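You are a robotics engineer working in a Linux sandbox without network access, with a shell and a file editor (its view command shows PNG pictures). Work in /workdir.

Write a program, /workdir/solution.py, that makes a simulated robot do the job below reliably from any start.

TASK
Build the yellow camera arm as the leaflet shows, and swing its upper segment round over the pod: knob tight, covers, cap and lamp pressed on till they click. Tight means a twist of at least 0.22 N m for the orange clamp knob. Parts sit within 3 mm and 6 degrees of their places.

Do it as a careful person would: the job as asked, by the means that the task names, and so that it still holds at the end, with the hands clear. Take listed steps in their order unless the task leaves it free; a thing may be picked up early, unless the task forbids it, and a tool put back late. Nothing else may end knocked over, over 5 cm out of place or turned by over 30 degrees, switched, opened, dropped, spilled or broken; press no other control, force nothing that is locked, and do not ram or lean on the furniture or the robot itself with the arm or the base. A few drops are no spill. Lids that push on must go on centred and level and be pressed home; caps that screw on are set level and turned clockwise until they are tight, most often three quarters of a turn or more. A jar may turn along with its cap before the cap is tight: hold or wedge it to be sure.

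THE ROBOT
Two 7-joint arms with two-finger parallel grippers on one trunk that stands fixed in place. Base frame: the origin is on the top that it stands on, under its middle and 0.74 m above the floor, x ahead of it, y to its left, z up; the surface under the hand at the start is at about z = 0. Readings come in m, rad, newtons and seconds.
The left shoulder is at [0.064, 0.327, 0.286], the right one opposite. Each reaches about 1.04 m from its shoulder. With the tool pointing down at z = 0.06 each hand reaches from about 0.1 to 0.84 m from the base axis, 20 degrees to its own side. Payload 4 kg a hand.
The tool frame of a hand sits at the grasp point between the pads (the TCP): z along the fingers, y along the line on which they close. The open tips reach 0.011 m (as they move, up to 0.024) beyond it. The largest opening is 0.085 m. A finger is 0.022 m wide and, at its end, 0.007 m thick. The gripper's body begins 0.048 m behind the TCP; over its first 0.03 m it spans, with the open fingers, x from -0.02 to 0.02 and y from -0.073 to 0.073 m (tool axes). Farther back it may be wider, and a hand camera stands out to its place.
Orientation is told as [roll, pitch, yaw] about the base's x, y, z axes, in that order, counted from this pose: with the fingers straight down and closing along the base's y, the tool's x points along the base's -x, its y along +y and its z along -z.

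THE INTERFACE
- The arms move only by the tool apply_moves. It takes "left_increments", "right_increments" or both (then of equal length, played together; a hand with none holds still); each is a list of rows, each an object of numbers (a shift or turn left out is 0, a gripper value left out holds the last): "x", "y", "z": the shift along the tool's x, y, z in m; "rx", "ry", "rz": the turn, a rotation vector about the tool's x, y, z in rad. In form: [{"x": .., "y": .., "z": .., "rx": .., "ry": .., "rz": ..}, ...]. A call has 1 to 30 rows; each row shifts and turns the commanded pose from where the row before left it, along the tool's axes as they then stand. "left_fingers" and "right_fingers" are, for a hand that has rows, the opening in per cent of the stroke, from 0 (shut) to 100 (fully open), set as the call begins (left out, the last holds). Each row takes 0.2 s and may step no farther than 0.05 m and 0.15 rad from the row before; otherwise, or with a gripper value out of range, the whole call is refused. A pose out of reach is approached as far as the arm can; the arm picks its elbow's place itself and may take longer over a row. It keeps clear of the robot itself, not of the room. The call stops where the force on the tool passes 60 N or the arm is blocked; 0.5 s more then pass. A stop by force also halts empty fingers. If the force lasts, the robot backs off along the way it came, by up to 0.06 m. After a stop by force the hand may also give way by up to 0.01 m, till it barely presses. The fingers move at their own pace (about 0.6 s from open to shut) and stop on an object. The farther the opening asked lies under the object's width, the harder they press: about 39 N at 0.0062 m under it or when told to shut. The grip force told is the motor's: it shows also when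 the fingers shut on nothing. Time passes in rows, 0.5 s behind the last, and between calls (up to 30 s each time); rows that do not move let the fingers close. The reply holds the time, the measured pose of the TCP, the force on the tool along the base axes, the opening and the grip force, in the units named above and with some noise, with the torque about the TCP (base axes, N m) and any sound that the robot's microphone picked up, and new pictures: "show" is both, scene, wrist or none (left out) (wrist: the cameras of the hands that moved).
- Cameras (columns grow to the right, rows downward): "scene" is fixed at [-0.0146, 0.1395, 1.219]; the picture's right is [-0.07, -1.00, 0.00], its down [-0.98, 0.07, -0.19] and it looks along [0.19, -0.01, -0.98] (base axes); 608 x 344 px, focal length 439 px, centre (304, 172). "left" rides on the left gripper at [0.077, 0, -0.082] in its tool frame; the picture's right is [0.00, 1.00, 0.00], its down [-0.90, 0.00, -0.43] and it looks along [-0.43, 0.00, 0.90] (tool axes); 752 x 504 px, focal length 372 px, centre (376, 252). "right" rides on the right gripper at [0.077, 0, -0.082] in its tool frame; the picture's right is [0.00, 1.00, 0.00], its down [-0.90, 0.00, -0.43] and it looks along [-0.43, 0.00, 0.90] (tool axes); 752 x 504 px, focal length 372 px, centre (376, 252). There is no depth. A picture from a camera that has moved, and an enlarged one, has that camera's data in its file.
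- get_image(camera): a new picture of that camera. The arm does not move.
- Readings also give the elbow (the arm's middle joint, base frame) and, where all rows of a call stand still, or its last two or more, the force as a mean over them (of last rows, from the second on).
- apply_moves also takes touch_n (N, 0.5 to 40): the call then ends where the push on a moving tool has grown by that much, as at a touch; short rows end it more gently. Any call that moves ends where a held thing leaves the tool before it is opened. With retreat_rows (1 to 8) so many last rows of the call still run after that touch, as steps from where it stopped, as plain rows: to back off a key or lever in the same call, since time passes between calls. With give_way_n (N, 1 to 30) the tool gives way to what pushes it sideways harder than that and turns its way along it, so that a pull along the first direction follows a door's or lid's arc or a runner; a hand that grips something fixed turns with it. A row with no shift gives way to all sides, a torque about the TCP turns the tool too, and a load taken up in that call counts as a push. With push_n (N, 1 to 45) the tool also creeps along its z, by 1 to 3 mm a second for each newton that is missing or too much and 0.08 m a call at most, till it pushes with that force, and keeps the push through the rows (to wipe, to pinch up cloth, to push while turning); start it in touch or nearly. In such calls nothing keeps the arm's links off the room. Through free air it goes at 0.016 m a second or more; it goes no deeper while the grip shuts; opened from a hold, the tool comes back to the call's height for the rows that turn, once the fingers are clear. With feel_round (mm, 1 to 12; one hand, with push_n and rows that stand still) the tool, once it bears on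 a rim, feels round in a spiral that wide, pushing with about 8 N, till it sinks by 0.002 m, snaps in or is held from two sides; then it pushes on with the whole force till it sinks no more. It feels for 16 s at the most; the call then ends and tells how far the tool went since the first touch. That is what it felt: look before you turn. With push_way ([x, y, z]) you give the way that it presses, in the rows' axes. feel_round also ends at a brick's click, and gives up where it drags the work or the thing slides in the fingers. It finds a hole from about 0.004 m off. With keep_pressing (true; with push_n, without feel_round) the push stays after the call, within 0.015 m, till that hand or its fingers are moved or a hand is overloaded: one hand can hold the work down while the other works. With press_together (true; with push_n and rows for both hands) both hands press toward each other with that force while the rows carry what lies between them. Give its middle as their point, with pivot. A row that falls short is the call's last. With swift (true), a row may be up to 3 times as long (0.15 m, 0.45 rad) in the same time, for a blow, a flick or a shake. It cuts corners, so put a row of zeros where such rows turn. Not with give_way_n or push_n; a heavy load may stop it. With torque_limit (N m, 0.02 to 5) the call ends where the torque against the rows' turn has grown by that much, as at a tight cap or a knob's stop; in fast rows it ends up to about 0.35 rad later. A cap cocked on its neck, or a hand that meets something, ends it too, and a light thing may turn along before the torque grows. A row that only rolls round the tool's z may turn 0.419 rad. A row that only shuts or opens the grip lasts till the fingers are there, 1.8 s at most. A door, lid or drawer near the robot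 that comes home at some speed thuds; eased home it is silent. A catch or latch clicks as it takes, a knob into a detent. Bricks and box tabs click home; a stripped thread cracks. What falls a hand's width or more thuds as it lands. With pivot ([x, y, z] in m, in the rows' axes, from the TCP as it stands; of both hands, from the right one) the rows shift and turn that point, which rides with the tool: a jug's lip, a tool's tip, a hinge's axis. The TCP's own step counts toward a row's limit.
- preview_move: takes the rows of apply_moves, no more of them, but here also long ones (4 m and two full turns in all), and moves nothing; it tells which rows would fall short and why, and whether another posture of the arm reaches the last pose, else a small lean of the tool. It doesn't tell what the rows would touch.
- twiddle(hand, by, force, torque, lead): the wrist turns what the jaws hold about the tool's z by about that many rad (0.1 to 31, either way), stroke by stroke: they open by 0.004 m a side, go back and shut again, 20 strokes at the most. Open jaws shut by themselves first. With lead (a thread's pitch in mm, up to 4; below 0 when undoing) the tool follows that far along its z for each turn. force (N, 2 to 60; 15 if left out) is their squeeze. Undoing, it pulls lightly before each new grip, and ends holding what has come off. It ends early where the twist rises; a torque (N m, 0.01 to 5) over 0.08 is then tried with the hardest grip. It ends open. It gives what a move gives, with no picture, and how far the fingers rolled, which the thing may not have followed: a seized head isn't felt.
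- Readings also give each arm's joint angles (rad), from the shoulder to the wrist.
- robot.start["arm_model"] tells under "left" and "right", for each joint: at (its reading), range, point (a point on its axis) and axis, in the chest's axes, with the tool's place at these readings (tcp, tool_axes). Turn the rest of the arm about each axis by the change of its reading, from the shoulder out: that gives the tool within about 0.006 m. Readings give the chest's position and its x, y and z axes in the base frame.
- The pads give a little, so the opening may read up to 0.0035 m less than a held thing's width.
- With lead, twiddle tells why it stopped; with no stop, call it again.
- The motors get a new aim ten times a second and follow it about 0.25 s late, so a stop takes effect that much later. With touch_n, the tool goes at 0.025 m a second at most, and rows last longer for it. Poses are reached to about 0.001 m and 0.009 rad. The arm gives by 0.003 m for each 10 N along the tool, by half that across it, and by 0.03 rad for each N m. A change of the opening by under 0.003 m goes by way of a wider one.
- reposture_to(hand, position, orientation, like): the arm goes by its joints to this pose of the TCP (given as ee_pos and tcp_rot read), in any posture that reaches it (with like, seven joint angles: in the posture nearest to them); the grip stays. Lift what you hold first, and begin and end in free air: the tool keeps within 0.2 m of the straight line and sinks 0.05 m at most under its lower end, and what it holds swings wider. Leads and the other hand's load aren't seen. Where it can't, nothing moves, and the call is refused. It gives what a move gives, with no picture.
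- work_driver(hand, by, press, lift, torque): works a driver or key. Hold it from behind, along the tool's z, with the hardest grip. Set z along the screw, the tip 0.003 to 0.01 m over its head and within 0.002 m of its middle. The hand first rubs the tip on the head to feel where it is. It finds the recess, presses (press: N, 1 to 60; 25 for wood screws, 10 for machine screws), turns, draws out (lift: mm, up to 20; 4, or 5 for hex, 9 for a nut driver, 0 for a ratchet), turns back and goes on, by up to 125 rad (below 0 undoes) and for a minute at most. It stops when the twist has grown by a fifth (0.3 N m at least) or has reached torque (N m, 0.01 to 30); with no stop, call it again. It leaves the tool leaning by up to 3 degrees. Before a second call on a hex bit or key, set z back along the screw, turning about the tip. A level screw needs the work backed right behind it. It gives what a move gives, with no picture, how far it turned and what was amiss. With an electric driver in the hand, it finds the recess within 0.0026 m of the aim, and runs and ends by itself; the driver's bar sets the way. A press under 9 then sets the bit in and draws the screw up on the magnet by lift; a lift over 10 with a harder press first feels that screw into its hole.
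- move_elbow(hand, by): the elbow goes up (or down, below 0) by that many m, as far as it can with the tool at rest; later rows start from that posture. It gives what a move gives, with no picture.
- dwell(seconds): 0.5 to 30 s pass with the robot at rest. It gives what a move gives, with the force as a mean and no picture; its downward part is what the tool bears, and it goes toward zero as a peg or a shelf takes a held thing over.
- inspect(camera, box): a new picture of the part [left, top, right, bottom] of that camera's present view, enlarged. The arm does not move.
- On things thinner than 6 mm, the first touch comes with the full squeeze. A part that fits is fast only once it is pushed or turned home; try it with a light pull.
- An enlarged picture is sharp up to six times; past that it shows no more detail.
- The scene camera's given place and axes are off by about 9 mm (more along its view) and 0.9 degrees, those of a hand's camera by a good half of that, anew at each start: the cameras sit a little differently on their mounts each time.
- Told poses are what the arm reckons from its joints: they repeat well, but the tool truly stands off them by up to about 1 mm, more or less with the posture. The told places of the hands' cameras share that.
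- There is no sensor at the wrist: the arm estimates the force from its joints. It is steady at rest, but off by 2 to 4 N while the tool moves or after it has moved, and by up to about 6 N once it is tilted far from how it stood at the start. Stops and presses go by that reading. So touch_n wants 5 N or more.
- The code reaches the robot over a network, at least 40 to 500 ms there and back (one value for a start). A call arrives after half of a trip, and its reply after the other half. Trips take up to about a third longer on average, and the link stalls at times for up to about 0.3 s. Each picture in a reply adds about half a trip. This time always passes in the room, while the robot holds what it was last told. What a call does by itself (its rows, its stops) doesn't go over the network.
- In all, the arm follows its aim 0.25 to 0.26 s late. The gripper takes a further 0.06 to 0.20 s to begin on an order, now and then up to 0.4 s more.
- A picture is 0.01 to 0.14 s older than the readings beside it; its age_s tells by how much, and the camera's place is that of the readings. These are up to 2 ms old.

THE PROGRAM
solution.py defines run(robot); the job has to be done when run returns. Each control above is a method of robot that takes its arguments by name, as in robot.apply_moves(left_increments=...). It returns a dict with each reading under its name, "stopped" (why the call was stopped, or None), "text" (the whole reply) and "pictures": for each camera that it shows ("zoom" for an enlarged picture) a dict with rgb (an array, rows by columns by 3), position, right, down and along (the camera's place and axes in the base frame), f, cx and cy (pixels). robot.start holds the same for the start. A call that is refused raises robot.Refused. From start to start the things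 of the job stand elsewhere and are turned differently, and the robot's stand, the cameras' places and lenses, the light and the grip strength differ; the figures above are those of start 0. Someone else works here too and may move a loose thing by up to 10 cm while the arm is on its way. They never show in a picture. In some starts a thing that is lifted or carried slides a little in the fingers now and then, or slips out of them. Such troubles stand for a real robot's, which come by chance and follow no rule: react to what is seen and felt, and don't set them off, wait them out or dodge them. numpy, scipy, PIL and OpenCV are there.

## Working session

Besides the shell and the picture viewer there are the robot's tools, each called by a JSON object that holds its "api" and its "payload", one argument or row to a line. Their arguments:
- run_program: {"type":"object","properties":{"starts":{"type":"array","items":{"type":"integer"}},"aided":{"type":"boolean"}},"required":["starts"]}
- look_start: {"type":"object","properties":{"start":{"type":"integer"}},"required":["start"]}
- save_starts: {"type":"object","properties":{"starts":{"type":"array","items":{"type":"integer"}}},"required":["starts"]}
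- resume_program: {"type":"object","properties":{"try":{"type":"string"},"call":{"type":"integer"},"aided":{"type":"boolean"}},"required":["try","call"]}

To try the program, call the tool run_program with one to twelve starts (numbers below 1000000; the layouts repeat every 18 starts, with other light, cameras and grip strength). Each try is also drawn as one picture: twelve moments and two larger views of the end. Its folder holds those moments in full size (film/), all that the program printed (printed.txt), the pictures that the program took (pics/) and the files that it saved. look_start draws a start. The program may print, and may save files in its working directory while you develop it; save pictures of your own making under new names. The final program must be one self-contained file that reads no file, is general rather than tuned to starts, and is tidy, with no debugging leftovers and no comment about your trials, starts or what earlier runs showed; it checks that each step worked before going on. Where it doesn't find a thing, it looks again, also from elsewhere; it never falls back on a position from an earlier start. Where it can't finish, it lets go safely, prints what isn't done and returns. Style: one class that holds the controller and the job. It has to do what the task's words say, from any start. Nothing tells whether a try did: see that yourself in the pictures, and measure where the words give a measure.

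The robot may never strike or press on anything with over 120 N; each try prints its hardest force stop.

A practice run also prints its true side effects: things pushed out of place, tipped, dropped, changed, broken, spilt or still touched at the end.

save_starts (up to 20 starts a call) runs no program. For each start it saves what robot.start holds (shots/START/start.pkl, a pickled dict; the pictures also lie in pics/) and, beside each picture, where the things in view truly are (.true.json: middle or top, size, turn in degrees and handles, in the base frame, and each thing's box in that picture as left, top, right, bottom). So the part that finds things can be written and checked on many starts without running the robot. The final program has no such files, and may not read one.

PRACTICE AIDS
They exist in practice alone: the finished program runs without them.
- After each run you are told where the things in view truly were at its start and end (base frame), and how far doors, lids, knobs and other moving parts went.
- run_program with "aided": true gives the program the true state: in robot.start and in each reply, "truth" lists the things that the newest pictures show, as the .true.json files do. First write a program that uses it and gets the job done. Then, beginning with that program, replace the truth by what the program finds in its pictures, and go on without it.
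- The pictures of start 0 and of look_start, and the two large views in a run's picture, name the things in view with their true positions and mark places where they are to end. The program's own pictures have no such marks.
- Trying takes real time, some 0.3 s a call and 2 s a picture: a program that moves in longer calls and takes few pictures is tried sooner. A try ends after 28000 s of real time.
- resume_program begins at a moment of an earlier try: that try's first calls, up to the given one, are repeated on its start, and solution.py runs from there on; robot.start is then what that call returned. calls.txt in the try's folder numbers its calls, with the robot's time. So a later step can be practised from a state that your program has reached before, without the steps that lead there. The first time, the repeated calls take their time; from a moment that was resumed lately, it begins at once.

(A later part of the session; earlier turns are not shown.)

```bash
cd /workdir/dev; cat src/60_handling.py
```

```text
    # ---- Choosing grasps

    @staticmethod
    def bounds(name, pose):
        """The corners of the box round a part."""
        low = np.min([s.at + (*-s.core - s.radius, s.low) for s in SHAPES[name]], 0)
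        high = np.max([s.at + (*s.core + s.radius, s.high) for s in SHAPES[name]], 0)
        return carry(pose, np.stack(np.meshgrid(*zip(low, high)), -1).reshape(-1, 3))

    @staticmethod
    def lowest(name, pose):
        """The height of a part's lowest point."""
        up = pose[2, :3]
        return pose[2, 3] + min(up @ s.at - abs(up[:2]) @ s.core + (s.profile @ (-norm(up[:2]), up[2])).min()
                                for s in SHAPES[name] if not s.hollow)

    def grasps(self, name, tilt, direct):
        """Tool poses that take a part from where it is, with the closing line level."""
        pose, spec = self.poses[name], PARTS[name]
        drop = 0.0035 + 0.0075 * (np.cos(tilt) + abs(np.sin(tilt)))
        places = [spec.along] if direct else spec.along + np.unique(np.linspace(-0.7, 0.7, 5) * SHAPES[name][0].core[0])
        if pose[2, 2] > 0.7:
            middles = (pose @ shift(places, 0, spec.tips))[:, :3, 3] + (0, 0, drop)
        else:
            middles = (pose @ shift(places, 0, spec.pinch))[:, :3, 3]
            middles[:, 2] = np.maximum(middles[:, 2], self.lowest(name, pose) + 0.0015 + drop)
        count = 2 if self.lies(pose) else max(len(spec.turns), 2 - direct)
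        yaws = heading(pose[:, 2 * self.lies(pose)]) + np.linspace(0, 2 * np.pi, count, endpoint=False)
        tools = turn('z', yaws) @ DOWN @ turn('y', tilt) @ shift(z=0.011 - fingertip(spec.width))
        return (shift(*middles.T)[:, None] @ tools).reshape(-1, 4, 4)

    def skewed(self, tools, yaw, roll, opening, floor):
        """Tool poses turned about the upright and rolled sideways at the TCP, and kept above a floor."""
        level = shift(*tools[:, :3, 3].T) @ turn('z', heading(tools[:, :, 1]))
        tools = level @ turn('z', yaw) @ turn('y', roll) @ inv(level) @ tools
        balls = self.hand_balls(opening)
        return shift(z=np.maximum(floor + 0.0005 - (carry(tools, balls[:, :3])[..., 2] - balls[:, 3]).min(1), 0)) @ tools

    @staticmethod
    def leans_in_reach(name, hold):
        """The leans at which a part can be set down from this hold, before hand or camera meet the bench."""
        leans = np.array(LEANS.get(name, (0,)) + TIPPING.get(name, ()) + TUMBLES.get(name, ())) * DEG
        leans = np.concatenate([leans, -leans])
        tilts = np.arctan2(hold[0, 2], -hold[2, 2]) + leans
        return leans[(tilts < 62 * DEG) & (tilts > -53 * DEG)]

    def rate(self, arm, ways, width, skip):
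        """Postures along ways (rows of poses that begin in the tightest place), and what each way costs."""
        q, slack = self.inverse(arm, ways.reshape(-1, 4, 4))
        q, slack = q.reshape(*ways.shape[:2], 7), slack.reshape(ways.shape[:2]).min(1)
        costs = np.full(len(ways), np.inf)
        usable = (slack > 0.06) & (abs(np.diff(q, axis=1)).max((1, 2)) < 1.2)
        if usable.any():
            clear = self.clearance(arm, q[usable].reshape(-1, 7), width, skip=skip, with_other=False)
            clear = clear.reshape(-1, ways.shape[1])
            tight = np.clip(1 - clear[:, 1:].min(1) / 0.009, 0, None)
            costs[usable] = np.where(clear.min(1) > -0.0003, 6 * tight ** 2 + 8 * np.maximum(0.22 - slack[usable], 0), np.inf)
        return q, costs + 0.05 * norm(q[:, -1] - arm.q, axis=1) + 4 * np.maximum(q[:, 0, 0] - 1.6, 0) + 0.3 * arm.parked

    @staticmethod
    def cheapest(options):
        return min((option for option in options if option.cost < np.inf), key=lambda option: option.cost, default=None)

    @staticmethod
    def pick_ways(tools):
        """For each grasp the poses back along the fingers to where the hand looks, and the one that lifts."""
        back = tools[:, None] @ shift(z=[0, -0.008, -0.03, -0.075])
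        return np.concatenate([back, shift(z=0.06) @ tools[:, None]], 1)

    def best_place(self, arm, name, hold):
        """The cheapest way down to a part's place; it ends above and aside, where the camera sees past the part."""
        spec, options = PARTS[name], []
        tools = shift(z=spec.drop) @ self.poses[spec.base] @ spec.place @ spec.turns @ inv(hold)
        away = self.poses['rig'][:3, 0] if name == 'arm' else tools[:, :3, 0] * (1, 1, 0)
        for aside, high in ((-0.08, 0.035), (0.08, 0.035), (0, 0.035)) if name == 'arm' else ((-0.02, 0.035), (-0.02, 0.075)):
            ways = shift(z=np.array([0, 0, 0.5, 1, 1]) * (spec.entry - spec.drop) + (0, 0.008, 0.004, 0.01, high)) @ tools[:, None]
            ways[:, -1, :3, 3] += aside * away
            q, costs = self.rate(arm, ways, spec.width + 0.008, {name})
            room = self.clearance(arm, q[:, -1], spec.width, self.load_balls(name, hold), {name}, with_other=False)
            costs += 3 * (1 + tools[:, 2, 2]) + np.where(room > 0.004, len(options), np.inf)
            options.append(Record(cost=costs.min(), way=ways[costs.argmin()], q=q[costs.argmin()]))
            if options[-1].cost < 1 + len(options):
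                break
        return min(options, key=lambda option: option.cost)

    def plan(self, name, direct, skew=(0, 0)):
        """The cheapest way for a hand to take a part: `direct` to its place, or to set it down in a better way."""
        pose, options = self.poses[name], []
        opening = min(PARTS[name].width / np.cos(skew[0]) + 0.022 * abs(np.tan(skew[0])) + 0.014, FULLY_OPEN)
        for tilt in TILTS[:1 if direct and name == 'knob' else -1 if direct else None]:
            tools = self.grasps(name, tilt, direct)
            holds = inv(tools) @ pose
            ways = self.pick_ways(self.skewed(tools, *skew, opening, self.lowest(name, pose)))
            leans = 0 if direct or name not in TUMBLES else np.array([min(abs(self.leans_in_reach(name, hold)), default=np.inf) for hold in holds])
            for arm in self.arms:
                q, costs = self.rate(arm, ways, opening, {name})
                costs += 2 * abs(tilt) + 10 * leans + 30 * abs(carry(inv(holds), np.zeros(3))[:, 0, 0] - PARTS[name].along)
                for i in np.argsort(costs)[:1 if len(ways) > 2 else 2]:
                    if costs[i] < min([np.inf] + [option.cost for option in options]):
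                        cost = costs[i] + (self.best_place(arm, name, holds[i]).cost if direct else 0)
                        options.append(Record(arm=arm, way=ways[i], q=q[i], cost=cost, hold=holds[i], opening=opening, direct=direct))
        return self.cheapest(options)

    def free_spot(self, arm):
        """A way to set the held part down on the mat, if possible such that it can be taken to its place next."""
        name, count = arm.held, 3000
        leans = self.random.choice([*self.leans_in_reach(name, arm.hold)] or [0], count)
        rests = {lean: shift(z=-self.lowest(name, turn('y', lean))) @ turn('y', lean) for lean in set(leans)}
        spots = self.poses['rig'] @ shift(*self.random.uniform((-0.38, -0.6), (0, 0.4), (count, 2)).T)
        poses = spots @ turn('z', self.random.uniform(-np.pi, np.pi, count)) @ np.array([rests[lean] for lean in leans])
        poses = poses @ turn('z', np.pi / 2 - heading(arm.hold[1]))
        balls = self.load_balls(name, np.eye(4))
        centres = carry(poses, balls[:, :3])
        room = (self.thing_distance(arm, centres, (), False) - balls[:, 3]).min(1)
        depths = carry(inv(self.poses['rig']), centres)[..., 0]
        room = np.minimum(room, 0.04) * (depths.min(1) > -0.42) * ((depths + balls[:, 3]).max(1) < 0.02)
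        poses = poses[np.argsort(-room, kind='stable')[:min(600, np.sum(room > 0.015))]]
        opening = PARTS[name].width + 0.014
        ways = self.pick_ways(self.skewed(poses @ inv(arm.hold), 0, 0, opening, 0))
        q, costs = self.rate(arm, ways, opening, ())
        costs += 200 * ((ways[:, 0] @ arm.hold)[:, 2, 3] - poses[:, 2, 3])
        costs += 3 * (1 + ways[:, 0, 2, 2]) + 10 * np.arccos(np.clip(poses[:, 2, 2], -1, 1)) * (name in TUMBLES)
        options = []
        for i in np.argsort(costs + self.random.uniform(0, 2, len(costs)))[:60]:
            self.poses[name] = poses[i]
            onward = self.plan(name, True) or self.plan(name, False)
            options.append(Record(way=ways[i], q=q[i], cost=costs[i] + (onward.cost + 20 * (not onward.direct) if onward else 60)))
            if len(options) > 15 and min(option.cost for option in options) < 20:
                break
        del self.poses[name]
        return self.cheapest(options)

    # ---- Handling parts

    @staticmethod
    def abreast(arm, pose):
        """A pose raised or lowered to the tool's present height."""
        return shift(z=arm.pose[2, 3] - pose[2, 3]) @ pose

    def set_fingers(self, arm, opening):
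        return self.play(arm, [np.zeros(6)], opening=opening)

    def refit(self, view, name, pose, spread, frame=None, within=1.0):
        """Fits one thing to a view; all the others near it only hide it."""
        frame = self.frame_of(name, pose) if frame is None else frame
        others = {**self.poses, **{arm.held: arm.pose @ arm.hold for arm in self.arms if arm.held}}
        hiders = [(SHAPES[other], at) for other, at in others.items() if other != name and norm(at[:3, 3] - frame[:3, 3]) < 0.3]
        found = self.fit([(view, [(SHAPES[name], pose)])], frame, spread, hiders, within)
        found.pose = found.move @ pose
        return found

    def confirm(self, view, name, spread):
        """Corrects the pose of a loose part from a close view, and returns the correction."""
        found = self.refit(view, name, self.poses[name], spread)
        if found.support < 0.33:
            self.lose(name)
            raise RuntimeError(f'the {name} is not where it was seen')
        sunk = max(0, -self.lowest(name, found.pose))
        sight = view.pose[:3, 3] - self.bounds(name, found.pose).mean(0)
        move = shift(*sight * sunk / sight[2]) @ found.move
        self.poses[name] = move @ self.poses[name]
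        return move

    def likeliest_rest(self, view, name):
        """Of all the ways in which a part may rest where it was seen, the one that explains the most edges."""
        pose = self.poses[name]
        middle = self.bounds(name, pose).mean(0)
        spot = shift(*middle[:2], PLATE.high * self.over_plate(middle)[0]) @ turn('z', heading(pose[:, 0]))
        poses = [spot @ turn('z', yaw * DEG) @ self.template(name, lean).rest
                 for lean in (0, *TUMBLES[name]) for yaw in range(0, 360, 24 if lean % 180 else 360)]
        fits = [self.refit(view, name, each, (0.004, 0.004, 0.001, 0, 0, 0.12 * self.lies(each) + 0.03 * (len(PARTS[name].turns) < 3)))
                for each in poses]
        return max(fits, key=lambda found: found.count * (found.support - 0.35)).pose

    def examine(self, name):
        """Looks closely at a part that lies on its side or may have tumbled; returns the doubt about its pose."""
        corners = self.bounds(name, self.poses[name])
        tumbled = name in TUMBLES and name in self.last_seen
        view = None
        if tumbled or self.lies(self.poses[name]):
            view = self.view_at(corners.mean(0), 0.24, corners + 0.3 * (corners - corners.mean(0)))
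        if view and tumbled:
            self.poses[name] = self.likeliest_rest(view, name)
        if not self.lies(self.poses[name]):
            return 0.003, 0.003, 0, 0, 0, 0.03 * (len(PARTS[name].turns) < 3)
        if not view:
            return 0.003, 0.003, 0.003, 0, 0.06, 0.05
        self.confirm(view, name, (0.003, 0.003, 0.003, 0, 0.06, 0.05))
        return 0.001, 0.001, 0.003, 0, 0.06, 0.02

    def fetch(self, name):
        """Finds a loose part and takes it; returns the arm, which notes how often it may try the part's place."""
        spec = PARTS[name]
        self.search(name)
        if name not in self.poses:
            raise RuntimeError(f'the {name} is not in sight')
        spread = self.examine(name)
        plan = self.plan(name, True) or next(filter(None, (self.plan(name, False, skew) for skew in SKEWS)), None)
        if plan is None:
            self.lose(name)
            raise RuntimeError(f'no hand can get at the {name}')
        arm = plan.arm
        self.set_fingers(arm, plan.opening)
        self.travel(arm, plan.q[3])
        tool = self.confirm(self.look(arm, self.bounds(name, self.poses[name])), name, spread) @ plan.way[0]
        self.glide(arm, tool @ shift(z=-0.02))
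        self.glide(arm, tool, pace=0.006, touch_n=8)
        if norm(arm.pose[:3, 3] - tool[:3, 3]) < 0.004:
            self.set_fingers(arm, spec.shut_to)
        if arm.grip < 1 or not spec.width - 0.004 < arm.width < plan.opening - 0.01:
            self.set_fingers(arm, plan.opening)
            self.glide(arm, plan.way[3], pace=0.02)
            self.lose(name)
            raise RuntimeError(f'the fingers missed the {name}')
        arm.held, arm.hold = name, inv(arm.pose) @ tool @ plan.hold
        arm.hold[1, 3] -= carry(arm.hold, np.array([spec.along, 0, spec.pinch]))[0, 1]
        arm.tries = 2 * plan.direct
        self.forget(name)
        self.glide(arm, shift(z=0.06) @ arm.pose, pace=0.02)
        return arm

    def check_hold(self, arm, view):
        """Measures how the held part sits in the fingers; returns how far that is from what was thought."""
        pose, pads = arm.pose @ arm.hold, arm.pose @ shift(z=0.012)
        found = self.refit(view, arm.held, pose, (0.0015, 0.0007, 0.001, 0.004, 0.03, 0.004), pads)
        if found.support < 0.55:
            wide = self.refit(view, arm.held, pose, (0.005, 0.0007, 0.005, 0, 0.15, 0), pads)
            wide = self.refit(view, arm.held, wide.pose, (0.0015, 0.0007, 0.002, 0.004, 0.04, 0.004), pads)
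            found = wide if wide.support > found.support + 0.08 else found
        if found.support > 0.35:
            arm.hold = inv(arm.pose) @ found.pose
        return norm(self.bounds(arm.held, arm.pose @ arm.hold) - self.bounds(arm.held, pose), axis=1).max()

    def let_go(self, arm, then):
        """Opens the fingers and draws the hand up and on to a pose; the part is taken to stay as it is."""
        name, arm.held = arm.held, None
        self.poses[name] = arm.pose @ arm.hold
        self.set_fingers(arm, PARTS[name].width + 0.01)
        self.glide(arm, shift(z=then[2, 3] - arm.pose[2, 3]) @ arm.pose, then, pace=0.015)

    def set_down(self, arm):
        """Puts the held part on a free spot of the mat."""
        name = arm.held
        self.check_hold(arm, self.look(arm, self.bounds(name, arm.pose @ arm.hold)))
        spot = self.free_spot(arm)
        if spot is None:
            raise RuntimeError(f'there is no spot to set the {name} down')
        self.travel(arm, spot.q[-1])
        self.glide(arm, shift(z=0.015) @ spot.way[0], pace=0.02)
        self.glide(arm, shift(z=-0.002) @ spot.way[0], pace=0.003, touch_n=6)
        self.let_go(arm, spot.way[-1])
        self.lose(name)

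    def push(self, arm, force, **options):
        return self.play(arm, [np.zeros(6)] * 8, push_n=force, push_way=(-arm.pose[2, :3]).tolist(), **options)

    def seat(self, arm, tool):
        """Lowers the held part till the tool has this pose, by feel if need be; returns the height that is left.

        Each new touch starts from where the last one left the hand, so the part slides down a chamfer. The
        yellow arm is held far from its bore and would bind on the post, unless its elbow end is kept up.
        """
        name, spec = arm.held, PARTS[arm.held]
        entry, aim = spec.entry - spec.drop, tool
        for first in (True, False, False, False):
            bore = aim @ arm.hold @ shift(BORE)
            aim = bore @ turn('y', 1.1 * DEG * (name == 'arm')) @ inv(bore) @ aim
            if first:
                self.glide(arm, self.abreast(arm, aim), shift(z=entry + 0.006) @ aim, pace=0.015)
            self.glide(arm, self.abreast(arm, aim), shift(z=0 if spec.drop else -0.003) @ aim, pace=0.003, touch_n=10)
            gap = (arm.pose @ inv(tool) @ bore)[2, 3] - bore[2, 3] if name == 'arm' else arm.pose[2, 3] - tool[2, 3]
            if gap < spec.proud + 0.002:
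                return gap
            aim = shift(z=-gap) @ arm.pose
        if name != 'arm':
            self.push(arm, 15, feel_round=3)
            gap = arm.pose[2, 3] - tool[2, 3]
        return gap

    def click_home(self, arm):
        """Pushes harder and harder till the click is heard."""
        for force in (13, 17, 22, 28, 35):
            if 'snap' not in self.heard:
                self.push(arm, force)
        return 'snap' in self.heard

    def press(self, name, goal):
        """Presses a part that stands proud of its place home with the fingertips; returns the hand."""
        spec, top = PARTS[name], PRESS_SPOTS[name]
        tilts, yaws = (grid.ravel() for grid in np.meshgrid(TILTS[:3], np.arange(0, 360, 30) * DEG))
        tools = goal @ shift(top[0], 0, top[1] + 0.011 * abs(np.sin(tilts))) @ turn('z', yaws) @ DOWN @ turn('y', tilts) @ shift(z=-fingertip(top[2]))
        ways = shift(z=np.array([0.003, 0.012, spec.entry + 0.01, spec.entry + 0.04])) @ tools[:, None]
        options = []
        for arm in self.arms:
            q, costs = self.rate(arm, ways, top[2], {name, 'lower', 'upper'})
            costs += 5 * abs(tilts)
            options.append(Record(arm=arm, cost=costs.min(), way=ways[costs.argmin()], q=q[costs.argmin()]))
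        plan = self.cheapest(options)
        if plan is None:
            raise RuntimeError(f'no hand can press on the {name}')
        arm = plan.arm
        self.travel(arm, plan.q[-1])
        self.set_fingers(arm, top[2])
        self.glide(arm, shift(z=self.poses[name][2, 3] - goal[2, 3]) @ plan.way[1], pace=0.01)
        self.glide(arm, shift(z=-0.006) @ plan.way[0], pace=0.003, touch_n=10)
        if name in CLICKING:
            self.click_home(arm)
        for force in (20, 35):
            if arm.pose[2, 3] > plan.way[0][2, 3] - 0.001:
                self.push(arm, force)
        self.glide(arm, plan.way[-1], pace=0.015)
        self.set_fingers(arm, spec.width + 0.01)
        return arm

    def put(self, arm):
        """Takes the held part over its place, measures both there, and puts it in."""
        name, spec = arm.held, PARTS[arm.held]
        for _ in range(3):
            place = self.best_place(arm, name, arm.hold)
            if place.cost == np.inf:
                raise RuntimeError(f'the {name} sits badly in the fingers')
            self.travel(arm, place.q[-1])
            goal = shift(z=-spec.drop) @ place.way[0] @ arm.hold
            mouth = shift(*carry(goal, np.array([BORE * (name == 'arm'), 0, spec.entry]))[0])
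            view = self.look(arm, np.vstack([self.bounds(name, arm.pose @ arm.hold), self.bounds(name, goal), mouth[:3, 3]]))
            if self.check_hold(arm, view) < 0.006:
                break
        base = self.refit(view, spec.base, self.poses[spec.base], (0.002, 0.002, 0.0007, 0, 0, 0.003), mouth, 0.09)
        if base.support > 0.4:
            self.poses[spec.base], goal = base.pose, base.move @ goal
        self.heard = ''
        gap = self.seat(arm, shift(z=spec.drop) @ goal @ inv(arm.hold))
        if gap > (0.04 if name == 'arm' else spec.proud + 0.003):
            self.glide(arm, shift(z=place.way[-1, 2, 3] - arm.pose[2, 3]) @ arm.pose, pace=0.01)
            raise RuntimeError(f'the {name} did not go in')
        home = self.click_home(arm) if name in CLICKING else gap < spec.proud + 0.003
        if name == 'knob':
            level = shift(*goal[:2, 3], (goal @ inv(arm.hold))[2, 3]) @ turn('z', heading(arm.pose[:, 0])) @ DOWN
            self.tighten(arm, level)
            self.glide(arm, shift(z=0.06) @ arm.pose, pace=0.015)
        else:
            self.let_go(arm, place.way[-1])
        if not home:
            arm = self.press(name, goal)
        self.check_place(arm, name, goal)

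    def check_place(self, arm, name, goal):
        """Makes sure that a part that was let go sits in its place, looking from elsewhere if in doubt."""
        spec, corners = PARTS[name], self.bounds(name, goal)
        self.poses[name] = goal
        turned = 0.01 * (len(spec.turns) < 3)
        for distance in (0, 0.17, 0.24):
            view = self.view_at(corners.mean(0), distance, corners) if distance else self.look(arm, corners)
            found = view and self.refit(view, name, goal, (0.001, 0.001, 0.003, 0, 0, turned))
            if found and found.support > 0.42 and abs(found.step[2]) < 0.004:
                self.poses[name] = shift(z=-found.step[2]) @ found.pose
                return
        near = view and self.refit(view, name, shift(z=spec.entry / 2) @ goal, (0.004, 0.004, spec.entry / 3, 0, 0, 3 * turned))
        self.lose(name)
        if near and near.support > 0.5:
            self.poses[name] = near.pose
            self.sightings.append(Record(name=name, pose=near.pose, middle=self.bounds(name, near.pose).mean(0), score=1))
        raise RuntimeError(f'the {name} does not show in its place')

    def tighten(self, arm, tool):
        """Screws the knob down in strokes, where the hand has room to turn, till it bears the twist."""
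        name, arm.held = arm.held, None
        self.set_fingers(arm, 0.056)
        rolls = np.arange(-60, 61) / 10
        q, slack = self.inverse(arm, tool @ turn('z', rolls))
        tight = np.nonzero((slack < 0.1) | (self.clearance(arm, q, arm.width) < 0.003))[0]
        first, last = rolls[max([0, *tight[tight < 60] + 1])], rolls[min([120, *tight[tight > 60] - 1])]
        stroke = np.clip(last - first - 0.6, 0.5, 2.4)
        first, roll, turned = (first + last - stroke) / 2, 0.0, 0.0
        while turned < 65:
            lifted = shift(z=max(0.001, PARTS[name].proud - turned * PITCH / (2 * np.pi))) @ tool
            self.glide(arm, *lifted @ turn('z', np.linspace(roll, first, 3)[1:]))
            reply = self.call('twiddle', hand=arm.side, by=float(stroke), force=20, torque=0.32, lead=PITCH / MM)
            roll, turned = first + stroke, turned + reply['fingers rolled']
            if reply['stopped']:
                break
```

```bash
cd /workdir/dev; cat src/70_job.py; cat tail.py; cat common.py; cat t_j.py; cat build.py
```

```text
    # ---- The job

    def mount(self, name):
        """One try at getting a part into its place, or else into a better pose; returns whether it is in."""
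        arm = next((arm for arm in self.arms if arm.held), None) or self.fetch(name)
        if not arm.tries:
            self.set_down(arm)
            return False
        arm.tries -= 1
        self.put(arm)
        return True

    def swing_way(self):
        """Poses of the upper segment from where it is to its detent, and back about the post till the head is over the pod."""
        upper, post = self.poses['upper'], shift(*self.poses['rig'][:3, 3])
        angle = (heading(upper[:, 0]) - heading(post[:, 3] - upper[:, 3]) + 1) % (2 * np.pi) - 1
        swung = upper @ turn('z', SWING - angle)
        head, pod = (inv(post) @ pose for pose in (swung @ PARTS['sleeve'].place, self.poses['pod']))
        back = (heading(pod[:, 3]) - heading(head[:, 3]) + np.pi) % (2 * np.pi) - np.pi
        arc = upper @ turn('z', np.linspace(0, SWING - angle, 25))
        return np.array([*arc, post @ turn('z', back) @ inv(post) @ swung]), angle, back

    def swing_plan(self):
        """The cheapest hold on the free end of the upper segment, for its whole way or else for half of it."""
        way, options = self.swing_way()[0], []
        grips = np.array([shift(x, 0, 0.0405 + 0.011 * (np.cos(tilt) + abs(np.sin(tilt)))) @ turn('z', yaw) @ DOWN @ turn('y', tilt)
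                          @ shift(z=-0.011) for x in (0.1, 0.07) for yaw in (0, np.pi) for tilt in TILTS[:5]])
        for arm, last in ((arm, last) for arm in self.arms for last in (26, 13)):
            ways = way[:last:4] @ grips[:, None]
            ways = np.concatenate([ways[:, :1], shift(z=0.06) @ ways[:, :1], ways[:, 1:], shift(z=0.06) @ ways[:, -1:]], 1)
            q, costs = self.rate(arm, ways, 0.056, {'upper'})
            costs += 6 * (1 + grips[:, 2, 2]) - 20 * grips[:, 0, 3] - 0.3 * last
            options.append(Record(arm=arm, last=last, cost=costs.min(), q=q[costs.argmin()], grip=grips[costs.argmin()]))
        return self.cheapest(options)

    def swing(self):
        """Returns whether a look shows the upper segment over the pod, and swings it there if not."""
        plan, upper = self.swing_plan(), self.poses['upper']
        if plan is None:
            raise RuntimeError('no hand can get at the upper segment')
        arm = plan.arm
        self.set_fingers(arm, 0.056)
        self.travel(arm, plan.q[1])
        found = self.refit(self.look(arm, self.bounds('upper', upper)), 'upper', upper, (0.003, 0.003, 0, 0, 0, 0.03))
        self.poses['upper'] = found.pose
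        way, angle, back = self.swing_way()
        self.poses['lower'] = found.pose @ turn('z', -angle)
        if found.support < 0.4:
            raise RuntimeError('the upper segment is not where it was thought to be')
        if angle > SWING - 1.5 * DEG and abs(back) < 0.4 * DEG:
            return True
        self.glide(arm, way[0] @ plan.grip, pace=0.015)
        self.set_fingers(arm, 0.036)
        self.glide(arm, *way[1:plan.last][::1 if angle < SWING - 10 * DEG else 8] @ plan.grip)
        self.poses['upper'] = way[plan.last - 1]
        self.set_fingers(arm, 0.056)
        self.glide(arm, shift(z=0.06) @ arm.pose, pace=0.02)
        return False

    def persist(self, tries, step, *arguments):
        """Runs a step till it tells that it is done, anew after each trouble; returns whether it got done."""
        for _ in range(tries):
            try:
                if step(*arguments):
                    return True
            except self.troubles as trouble:
                print(f'Trouble: {trouble}.')
        return False

    def build(self):
        """Takes the leaflet's steps in their order, for as long as each works."""
        while self.to_do:
            name = self.to_do[0]
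            if not (self.persist(8, self.swing) if name == 'swing' else self.persist(14, self.mount, name)):
                return
            if self.to_do.pop(0) == 'arm':
                self.poses['lower'] = self.poses['upper'] = self.poses.pop('arm')

    def stand_back(self):
        """Sets down what a hand still holds, and takes both hands away from the work."""
        for arm in self.arms:
            if arm.held:
                self.set_down(arm)
        for arm in self.arms:
            if 'rig' in self.poses and not arm.parked:
                self.park(arm)
        return True

    def run(self):
        if self.persist(3, self.survey):
            self.build()
        self.persist(3, self.stand_back)
        print(f'Not done: {", ".join(self.to_do)}.' if self.to_do else 'The camera arm is built.')
def run(robot):
    CameraArmBuilder(robot).run()
import pickle, time, os, traceback, builtins
NAMES={'bronze thrust ring':'ring','yellow jointed arm':'arm','red locating pin':'pin','test pod':'pod','thick washer':'washer','nylon sleeve':'sleeve','round camera':'camera','orange clamp knob':'knob','long cable cover':'long','short cable cover':'short','grey elbow cap':'cap','green signal lamp':'lamp','parts holder':'holder','camera arm upper segment':'upper'}
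class Spy:
    """keeps the newest truth"""
    def __init__(s,r): s.r=r; s.truth={}; s.n=0
    def __getattr__(s,k):
        f=getattr(s.r,k)
        if not callable(f) or k=='Refused': return f
        def g(**a):
            x=f(**a); s.n+=1
            if k in('inspect','get_image'): s.truth={NAMES[t['name']]:t for t in x.get('truth') or [] if t['name'] in NAMES}
            return x
        return g
def print(*a,**k):
    builtins.print(*a,**k)
    with open('log.txt','a') as f:
        builtins.print('%6.1f'%getattr(Dev,'now',0),'PRINT',*a,file=f)
        import sys
        if sys.exc_info()[0] is ValueError: f.write(traceback.format_exc())
def r1(x,n=1): return np.round(np.asarray(x,float),n).tolist()
class Dev(CameraArmBuilder):
    """Logs calls, keeps pictures."""
    def log(self,*a):
        with open('log.txt','a') as f: builtins.print('%6.1f'%getattr(Dev,'now',0),*a,file=f)
    def note(self,r):
        Dev.now=r['time']; self.last=r; return super().note(r)
    def call(self,control,**k):
        try: return super().call(control,**k)
        except self.robot.Refused as e:
            self.log('REFUSED',control,str(e)[:300],k.get('hand'),r1(self.arms[k.get('hand')=='right'].q,2),r1(k.get('like',0),2),r1(k.get('position',0),3)); self.last=None; raise
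        finally:
            r=self.last
            if r is not None and control!='dwell':
                side=k.get('hand') or ('left' if 'left_increments' in k else 'right')
                arm=self.arms[side=='right']
                known=('time','left_','right_','chest','left joints','right joints')
                extra=[l for l in r['text'].split('\n') if l and not l.startswith(known)]
                opts={a:(len(b) if a.endswith('increments') else r1(b,2) if not isinstance(b,(str,bool)) else b) for a,b in k.items() if a not in('like','position','orientation','hand','push_way')}
                self.log(' #%d'%self.robot.n,control[:5],side[0],' '.join('%s=%s'%(a.replace(side+'_','')[:9],b) for a,b in opts.items()),'p',r1(arm.pose[:3,3]*1000),'w%.1f'%(arm.width*1000),'g%.0f'%r[side+'_gripper_force'],'F',r[side+'_ft_force'],('q',r1(arm.q,2)) if control=='twiddle' else '','STOP' if r['stopped'] else '',' | '.join(e[:260] for e in extra if not e.startswith(('pic','Pic','scene','truth'))))
    def look(self,arm,points=None):
        v=super().look(arm,points); self.nv=getattr(self,'nv',0)+1
        d=dict(vars(v)); d.pop('image'); d.update(poses=dict(self.poses),held=arm.held,hold=arm.hold,side=arm.side,width=arm.width,lens=arm.lens,truth=self.robot.truth)
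        d['rgb']=cv2.imencode('.jpg',v.rgb,[cv2.IMWRITE_JPEG_QUALITY,97,cv2.IMWRITE_JPEG_SAMPLING_FACTOR,cv2.IMWRITE_JPEG_SAMPLING_FACTOR_444])[1]
        pickle.dump(d,open('v%03d.pkl'%self.nv,'wb')); self.log('VIEW',self.nv,arm.side,'zoom %.1f'%(v.f/372)); return v
    def refit(self,view,name,pose,spread,frame=None,within=1.0):
        r=super().refit(view,name,pose,spread,frame,within)
        t=self.robot.truth.get(name); e=''
        if t and name not in('upper',):
            c=carry(r.pose,np.array([0.107*(name=='arm'),0,t['size'][2]/2]))[0]; e='err %s tilt %s'%(r1((c-t['centre'])*1000),t['tilt'])
        self.log('   fit',name,r1(r.step*np.repeat([1000,1/DEG],3)),'sup %.2f n %d'%(r.support,r.count),e); return r
    def mount(self,name):
        self.log('=====',name,'#%d'%self.robot.n); self.save(); return super().mount(name)
    def swing(self):
        self.log('=====','swing','#%d'%self.robot.n); self.save(); ok=super().swing(); self.log('SWING',ok,r1(np.array(self.swing_way()[1:])/DEG,2)); return ok
    def save(self):
        d={k:v for k,v in vars(self).items() if k not in('robot','last','troubles')}
        d['arms']=[Record(**{**vars(a),'first_view':Record(f=a.first_view.f,centre=a.first_view.centre,rgb=np.zeros((504,752,0)))}) for a in self.arms]
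        pickle.dump(d,open('state%d.pkl'%self.robot.n,'wb'))
    def plan(self,name,direct,skew=(0,0)):
        p=super().plan(name,direct,skew)
        if (p or direct) and not any(a.held for a in self.arms): self.log('PLAN',name,direct,r1(np.array(skew)/DEG),'lean %.0f'%(np.arccos(np.clip(self.poses[name][2,2],-1,1))/DEG),p and (p.arm.side,r1(p.cost),r1(np.arccos(-p.way[0][2,2])/DEG)))
        return p
    def seat(self,arm,tool):
        ok=super().seat(arm,tool); self.log('SEAT',arm.held,r1(ok*1000),r1((arm.pose-tool)[:3,3]*1000),'tilt %.0f'%(np.arccos(-tool[2,2])/DEG)); return ok
    def lose(self,name):
        self.log('LOSE',name); super().lose(name)
    def notice(self,view):
        super().notice(view); self.log('SEEN',' '.join('%s%d%s'%(n[:4],100*e.score,'@%.0f'%(np.arccos(max(-1,e.pose[2,2]))/DEG) if e.pose[2,2]<0.9 else '') for n,e in self.best_sightings().items()))

def resumed(robot,runs,steps=1):
    """runs: list of (run, call); picks the one whose time matches"""
    import glob
    for run,call in runs:
        d=pickle.load(open('/workdir/runs/%s/state%d.pkl'%(run,call),'rb'))
        if all(abs(a.q-robot.start[a.side+'_joint angles']).max()<0.02 for a in d['arms']): break
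    else: raise SystemExit('no state')
    b=Dev.__new__(Dev); b.__dict__.update(d); b.robot=Spy(robot); b.robot.n=call; b.troubles=(RuntimeError,ValueError,robot.Refused); b.note(robot.start)
    if 'to_do' not in d:
        nm=[l.split()[2] for l in open('/workdir/runs/%s/log.txt'%run) if ' ===== ' in l and l.split()[3]=='#%d'%call][0]
        b.to_do=list(STEPS[STEPS.index(nm):])
    b.to_do=b.to_do[:steps]
    return b
def run(robot):
    b=Dev(Spy(robot))
    try: b.run()
    except Exception as e:
        print('FAILED',repr(e)); b.log(traceback.format_exc())
    b.log('CPU %.0f'%time.process_time())
"""build.py [devfile]: joins dev/src/*.py (and a dev tail) into solution.py; the plain join goes to dev/core.py"""
import glob,sys
src=''.join(open(f).read() for f in sorted(glob.glob('/workdir/dev/src/*.py')))
open('/workdir/dev/core.py','w').write(src)
if len(sys.argv)>1 and sys.argv[1]=='core': sys.exit()
tail=''.join('\n\n'+open(f).read() for f in sys.argv[1:])
open('/workdir/solution.py','w').write(src+tail)
```

```bash
cd /workdir/dev; cat src/30_motion.py
```

```text
class CameraArmBuilder:
    """The controller of both arms, their eyes, and the job."""

    def __init__(self, robot):
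        self.robot = robot
        self.troubles = (RuntimeError, ValueError, robot.Refused)
        self.arms = [self.describe_arm(side) for side in ('left', 'right')]
        self.to_do = list(STEPS)
        self.poses = {}
        self.loose = {*PARTS, 'holder'}
        self.sightings = []
        self.last_seen = {}
        self.heard = ''
        self.bare = REAR[..., 0] < 0.055
        self.clutter = np.zeros(self.bare.shape)
        self.random = np.random.default_rng(0)
        self.note(robot.start)

    # ---- Talking to the robot

    def note(self, reply):
        for arm in self.arms:
            arm.q = np.array(reply[arm.side + '_joint angles'])
            arm.width, arm.grip = reply[arm.side + '_width'], reply[arm.side + '_gripper_force']
            arm.pose = shift(*reply[arm.side + '_ee_pos'])
            arm.pose[:3, :3] = Rotation.from_euler('xyz', reply[arm.side + '_tcp_rot']).as_matrix() * (-1, 1, -1)
        return reply

    def call(self, control, **arguments):
        """Runs a control, and gives up the step where a part has left the fingers."""
        reply = self.note(getattr(self.robot, control)(**arguments))
        self.heard += str(reply.get('heard', ''))
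        for arm in self.arms:
            if arm.held and (arm.grip < 1 or arm.width < PARTS[arm.held].width - 0.007):
                name, arm.held = arm.held, None
                self.poses[name] = arm.pose @ arm.hold
                self.lose(name)
                self.set_fingers(arm, PARTS[name].width + 0.01)
                raise RuntimeError(f'the {name} slipped out of the fingers')
        return reply

    def play(self, arm, steps, opening=None, **options):
        """Plays rows of six numbers; ends early where the robot stops a call."""
        rows = [dict(zip(('x', 'y', 'z', 'rx', 'ry', 'rz'), map(float, step))) for step in steps]
        if opening is not None:
            options[arm.side + '_fingers'] = float(np.clip(100 * opening / FULLY_OPEN, 0, 100))
        for first in range(0, len(rows), 30):
            reply = self.call('apply_moves', **{arm.side + '_increments': rows[first:first + 30]}, **options)
            if reply['stopped']:
                break
        return reply

    def glide(self, arm, *targets, pace=0.04, **options):
        """Moves the tool along straight lines through these poses, by at most `pace` a row."""
        poses = [arm.pose]
        for target in targets:
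            step = step_of(inv(poses[-1]) @ target)
            count = int(max(norm(step[:3]) / pace, norm(step[3:]) / 0.14)) + 1
            poses += list(poses[-1] @ motion(np.arange(1, count + 1)[:, None] / count * step))
        poses = np.array(poses)
        return self.play(arm, step_of(inv(poses[:-1]) @ poses[1:]), **options)

    # ---- Kinematics

    def describe_arm(self, side):
        """Turns the robot's arm model back to zero joint angles, where the arm stands straight up."""
        model = self.robot.start['arm_model'][side]
        points, axes = np.array(model['point'] + [model['tcp']]), np.array(model['axis'])
        tool = np.eye(4)
        tool[:3, :3] = np.transpose(model['tool_axes'])
        for i in reversed(range(7)):
            back = Rotation.from_rotvec(-model['at'][i] * axes[i] / norm(axes[i])).as_matrix()
            points[i:] = (points[i:] - points[i]) @ back.T + points[i]
            axes[i:] = axes[i:] @ back.T
            tool[:3, :3] = back @ tool[:3, :3]
        points += self.robot.start['chest position']
        return Record(side=side, base=points[0], links=shift(*np.diff(points, axis=0).T), tool=np.round(tool),
                      sign=np.sign(axes[:, 1] + axes[:, 2]), limits=np.array(model['range']),
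                      shoulder=np.array([*points[0, :2], points[1, 2]]), lengths=np.diff(points[1::2, 2]),
                      lens=LENS, lens_support=0, first_view=None, held=None, hold=None, tries=0, parked=False)

    @staticmethod
    def forward(arm, q):
        """The tool's pose, the joints' places with the TCP, and the joints' axes."""
        frame = shift(*arm.base)
        places, axes = [], []
        for i in range(7):
            frame = frame @ turn('zy'[i % 2], q[..., i] * arm.sign[i])
            places.append(frame[..., :3, 3])
            axes.append(frame[..., :3, 2 - i % 2] * arm.sign[i])
            frame = frame @ arm.links[i]
        return frame @ arm.tool, np.stack(places + [frame[..., :3, 3]], -2), np.stack(axes, -2)

    def approach(self, arm, q, target, rounds, free=1.0):
        """Least joint motion towards a pose, which is also how the robot follows rows."""
        for _ in range(rounds):
            pose, places, axes = self.forward(arm, q)
            jacobian = np.concatenate([np.cross(axes, places[..., 7:, :] - places[..., :7, :]), axes], -1) * free
            twist = np.cross(pose[..., :3, :3], target[..., :3, :3], axis=-2).sum(-1) / 2
            error = np.concatenate([target[..., :3, 3] - pose[..., :3, 3], twist], -1)
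            normal = np.swapaxes(jacobian, -1, -2) @ jacobian + 1e-5 * np.eye(6)
            q = q + (jacobian @ np.linalg.solve(normal, error[..., None]))[..., 0]
        return q

    def inverse(self, arm, targets):
        """Joint angles with the elbow up for many tool poses, and how far they stay from the limits."""
        upper, fore, hand = arm.lengths
        wrist = targets[:, :3, 3] - hand * targets[:, :3, 2] - arm.shoulder
        span = norm(wrist, axis=1)
        elbow = np.arccos(np.clip((span ** 2 - upper ** 2 - fore ** 2) / (2 * upper * fore), -1, 0.999))
        lean = np.arccos(wrist[:, 2] / span) - np.arctan2(fore * np.sin(elbow), upper + fore * np.cos(elbow))
        rest = inv(turn('z', heading(wrist)) @ turn('y', lean + elbow)) @ targets @ inv(arm.tool)
        side = np.where(rest[:, 0, 2] < 0, -1, 1)
        q = np.stack([heading(wrist), lean, 0 * lean, elbow, np.arctan2(side * rest[:, 1, 2], side * rest[:, 0, 2]),
                      side * np.arccos(np.clip(rest[:, 2, 2], -1, 1)),
                      np.arctan2(side * rest[:, 2, 1], -side * rest[:, 2, 0])], -1) * arm.sign
        q = self.approach(arm, q, targets, 3, free=(np.arange(7) != 2)[:, None])
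        missed = norm(self.forward(arm, q)[0] - targets, axis=(1, 2)) > 0.003
        return q, np.where(missed, -1, self.slack(arm, q))

    @staticmethod
    def slack(arm, q):
        """The least angle to a joint limit, a stretched elbow or a straight wrist."""
        limits = np.minimum(q - arm.limits[:, 0], arm.limits[:, 1] - q).min(-1)
        return np.minimum(limits, np.minimum(q[..., 3] - 0.3, abs(q[..., 5]) - 0.25))

    # ---- Keeping clear of things

    @staticmethod
    def rod(one, other, radius):
        along = np.subtract(other, one)
        pose = shift(*np.add(one, other) / 2) @ turn('z', heading(along)) @ turn('y', np.arccos(along[2] / norm(along)))
        return pose, (0, 0, radius, norm(along) / 2)

    def obstacles(self, arm, skip, with_other):
        """Everything in the way as prisms: a pose, and half sides of the core, radius and half height."""
        prisms = [self.rod(*piece) for piece in MAST]
        prisms += [self.rod(each.shoulder * (1, 1, 0), each.shoulder + (0, 0, 0.055), 0.058) for each in self.arms]
        prisms.append(self.rod(arm.shoulder - (0, 0, 0.055), arm.shoulder + (0, 0, 0.06), 0.085))
        if with_other:
            other = self.other(arm)
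            pose, places, axes = self.forward(other, other.q)
            prisms += [self.rod(other.shoulder - 0.08 * axes[1], other.shoulder + 0.08 * axes[1], 0.058)]
            prisms += [self.rod(places[1] + 0.15 * (places[3] - places[1]), places[3], 0.065), self.rod(places[3], places[5], 0.07)]
            prisms += [self.rod(places[i] - (0, 0, 0.08), places[i] + (0, 0, 0.08), 0.085) for i in (3, 5)]
            prisms.append((pose @ shift(0.025, 0, -0.14), (0.02, 0.01, 0.07, 0.17)))
        for name, pose in self.poses.items():
            if name not in skip and name != arm.held:
                prisms += [(pose @ shift(*s.at[:2], (s.low + s.high) / 2),
                            (*s.core, s.radius + abs(s.taper) * s.core[0], (s.high - s.low) / 2))
                           for s in SHAPES[name] if not s.hollow]
        return inv([pose for pose, _ in prisms]).astype('f4'), np.array([size for _, size in prisms], 'f4')

    @staticmethod
    def hand_balls(width):
        finger = FINGER_BALLS + (0, width / 2, fingertip(width), 0)
        return np.vstack([finger * (x, y, 1, 1) for x in (1, -1) for y in (1, -1)] + [HAND_BALLS])

    @staticmethod
    def load_balls(name, hold):
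        """Balls round a held part, in the tool's frame."""
        balls = []
        for s in SHAPES[name]:
            along = np.linspace(-s.core[0], s.core[0], 1 + int(s.core[0] / 0.015))
            radius = max(s.radius + s.core[1], min((s.high - s.low) / 2, 0.012))
            heights = np.unique(np.clip([s.low + radius / 2, s.high - radius / 2], s.low, s.high))
            balls += [(*carry(hold, s.at + (x, 0, z))[0], radius) for x in along for z in heights if not s.hollow]
        return np.array(balls)

    def thing_distance(self, arm, points, skip, with_other):
        """Distance to the robot itself and to the things that are known."""
        frames, sizes = self.obstacles(arm, skip, with_other)
        x, y, z = (abs(points.astype('f4') @ frames[:, i, :3].T + frames[:, i, 3]) for i in range(3))
        radial = np.sqrt(np.maximum(x - sizes[:, 0], 0) ** 2 + np.maximum(y - sizes[:, 1], 0) ** 2) - sizes[:, 2]
        return np.sqrt((np.maximum(radial, 0) ** 2 + np.maximum(z - sizes[:, 3], 0) ** 2).min(-1))

    def room_distance(self, points):
        """Distance to the bench, the wall behind it, and the leaflet and other things that stand about."""
        distance = points[..., 2]
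        if 'rig' not in self.poses:
            return distance - 0.27
        local = carry(inv(self.poses['rig']), points)
        cells = np.clip((local - REAR[0, 0])[..., :2] / CELL + 0.5, 0, np.array(self.bare.shape) - 1).astype(int)
        slope = np.maximum((distance - 1.4 * (local[..., 0] - 0.055)) / 1.72, distance - 0.275)
        behind = np.maximum(slope, self.clutter[cells[..., 0], cells[..., 1]])
        return np.minimum(np.minimum(distance, behind), 0.285 - local[..., 0])

    def clearance(self, arm, q, width, load=None, skip=(), with_other=True):
        """The least distance of arm, hand and load from everything else, for many postures."""
        pose, places, _ = self.forward(arm, q)
        balls = self.hand_balls(width) if load is None else np.vstack([self.hand_balls(width), load])
        one, other, share = LINK_BALLS[:, 0].astype(int), LINK_BALLS[:, 1].astype(int), LINK_BALLS[:, 2:3]
        centres = np.concatenate([carry(pose, balls[:, :3]), places[:, one] * (1 - share) + places[:, other] * share], 1)
        things = self.thing_distance(arm, centres, skip, with_other)
        radii = np.concatenate([balls[:, 3], LINK_BALLS[:, 3]])
        shoulder, upper = places[:, 1:2], places[:, 3:4] - places[:, 1:2]
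        offsets = centres[:, :len(balls)] - shoulder
        along = np.clip(np.sum(offsets * upper, -1, keepdims=True) / arm.lengths[0] ** 2, 0, 1)
        things[:, :len(balls)] = np.minimum(things[:, :len(balls)], norm(offsets - along * upper, axis=-1) - 0.055)
        return (np.minimum(things, self.room_distance(centres)) - radii).min(-1)

    # ---- Travelling

    def free_part(self, arm, path, ends, margin):
        """A row of postures as far as it keeps its margin and height; near the tight ends of a trip it only has to gain room."""
        postures = np.vstack([ends, path])
        clear = self.clearance(arm, postures, arm.width, self.load_balls(arm.held, arm.hold) if arm.held else None)
        tool = self.forward(arm, postures)[0][:, :3, 3]
        needed = (clear[:2] - 0.003 + 6 * margin * norm(tool[2:, None] - tool[:2], axis=2)).min(1)
        height = (tool[:2, 2] - 0.04 + 0.7 * norm((tool[2:, None] - tool[:2])[..., :2], axis=2)).min(1)
        return path[np.cumprod((clear[2:] >= np.minimum(margin, needed)) & (tool[2:, 2] > np.minimum(0.15, height))) > 0]

    def line(self, arm, one, other):
        """Postures on the straight line between two, a row apart."""
        poses = self.forward(arm, np.linspace(one, other, 9))[0]
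        steps = step_of(inv(poses[:-1]) @ poses[1:])
        count = 8 * max(norm(steps[:, :3], axis=1).max() / 0.042, norm(steps[:, 3:], axis=1).max() / 0.135)
        return np.linspace(one, other, int(count) + 2)

    @staticmethod
    def tucked(azimuth, roll, lean=-0.1):
        """A posture with the hand drawn in and up, pointing down."""
        return np.array([azimuth, lean, 0, 1.7, 0, np.pi - 1.7 - lean, roll])

    def route(self, arm, goal):
        """A free chain of straight joint moves: trees grow from both ends, at first upwards, till they meet."""
        ends = np.array([arm.q, goal])
        lifted, slack = self.inverse(arm, (shift(z=[[0.06], [0.12], [0.2]]) @ self.forward(arm, ends)[0]).reshape(-1, 4, 4))
        targets = [goal, arm.q, *np.where(slack[:, None] > 0, lifted, np.tile(ends, (3, 1))), *(self.tucked(q[0], q[6]) for q in ends)]
        trees = [[[q]] for q in ends]

        def grow(tree, target):
            chain = tree[np.argmin(norm((np.array([each[-1] for each in tree]) - target) * JOINT_WEIGHTS, axis=1))]
            path = self.line(arm, chain[-1], target)
            free = self.free_part(arm, path, ends, margin)
            if len(free) == len(path) or len(free) > 3:
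                tree.append([*chain, target if len(free) == len(path) else free[len(free) * 2 // 3]])
            return len(free) == len(path)

        for count in range(1200):
            margin, own, opposite = np.clip(0.024 - count * 0.00003, 0.006, 0.02), trees[count % 2], trees[1 - count % 2]
            if count >= len(targets):
                middle = own[self.random.integers(len(own))][-1] if count % 4 < 2 else self.tucked(self.random.uniform(*np.sort(ends[:, 0])), 0)
                targets.append(np.clip(middle + self.random.normal(0, 1, 7) * (0.3, 0.35, 0, 0.35, 0.3, 0.35, 1), *TRAVEL_RANGE))
            grow(own, targets[count])
            if grow(opposite, own[-1][-1]):
                break
        else:
            raise RuntimeError(f'no free way for the {arm.side} arm')
        chain, short = [*trees[0][-1], *trees[1][-1][-2::-1]], [arm.q]
        while len(chain) > 1:
            paths = ((i, self.line(arm, chain[0], chain[i])) for i in range(len(chain) - 1, 1, -1))
            chain = chain[next((i for i, path in paths if len(self.free_part(arm, path, ends, margin)) == len(path)), 1):]
            short.append(chain[0])
        return short[1:]

    def reposture(self, arm, goal, splits=3):
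        """Moves joint by joint, in halves where the way is long or the robot refuses it whole."""
        poses = self.forward(arm, np.linspace(arm.q, goal, 9))[0]
        if norm(np.diff(poses[:, :3, 3], axis=0), axis=1).sum() < 0.6 or not splits:
            angles = Rotation.from_matrix(poses[-1, :3, :3] * (-1, 1, -1)).as_euler('xyz')
            try:
                return self.call('reposture_to', hand=arm.side, position=poses[-1, :3, 3].tolist(),
                                 orientation=angles.tolist(), like=goal.tolist())
            except self.robot.Refused:
                if not splits:
                    raise
        reply = self.reposture(arm, (arm.q + goal) / 2, splits - 1)
        return reply if reply['stopped'] else self.reposture(arm, goal, splits - 1)

    def follow(self, arm, goal):
        """One straight joint move: by rows where the elbow won't wander, else joint by joint."""
        path = self.line(arm, arm.q, goal)
        expected = [arm.q]
        for pose in self.forward(arm, path[1:])[0]:
            expected.append(self.approach(arm, expected[-1], pose, 2))
        expected = np.array(expected)
        rows_work = self.slack(arm, expected).min() > 0.02 and len(self.free_part(arm, expected, path[[0, -1]], 0.015)) == len(path)
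        drift = abs(expected[-1] - goal).max()
        if not rows_work or drift > 0.45 or self.slack(arm, expected[-1]) < min(0.25, self.slack(arm, goal) - 0.03):
            try:
                return self.reposture(arm, goal)
            except self.robot.Refused:
                if not rows_work:
                    raise
        return self.glide(arm, *self.forward(arm, self.line(arm, arm.q, goal)[1:])[0], pace=0.048)

    def other(self, arm):
        return self.arms[arm is self.arms[0]]

    def go(self, arm, goal):
        for q in self.route(arm, goal):
            reply = self.follow(arm, q)
            if reply['stopped'] or norm(arm.pose - self.forward(arm, q)[0]) > 0.06:
                raise RuntimeError(f'the {arm.side} arm was held up on its way')

    def park(self, arm):
        """Turns an arm away to its own side or, where the wall is too near for that, raises it."""
        roll = np.clip(arm.q[6], -2, 2)
        turned = np.array([self.tucked(azimuth, roll, 0.25) for azimuth in np.linspace(0, -1.9, 8)])
        raised = np.array([(azimuth, -0.1, 0, 0.65, 0, 0.7, roll) for azimuth in (0.4, 0.8, 1.2)])
        if self.clearance(arm, turned, arm.width, with_other=False).min() > 0.01:
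            rest = turned[-1]
        else:
            rest = raised[np.minimum(self.clearance(arm, raised, arm.width), 0.05).argmax()]
        self.go(arm, rest)
        arm.parked = True

    def travel(self, arm, goal):
        """Takes an arm to a posture, once the other one is out of the way."""
        if not self.other(arm).parked:
            self.park(self.other(arm))
        arm.parked = False
        self.go(arm, goal)
```

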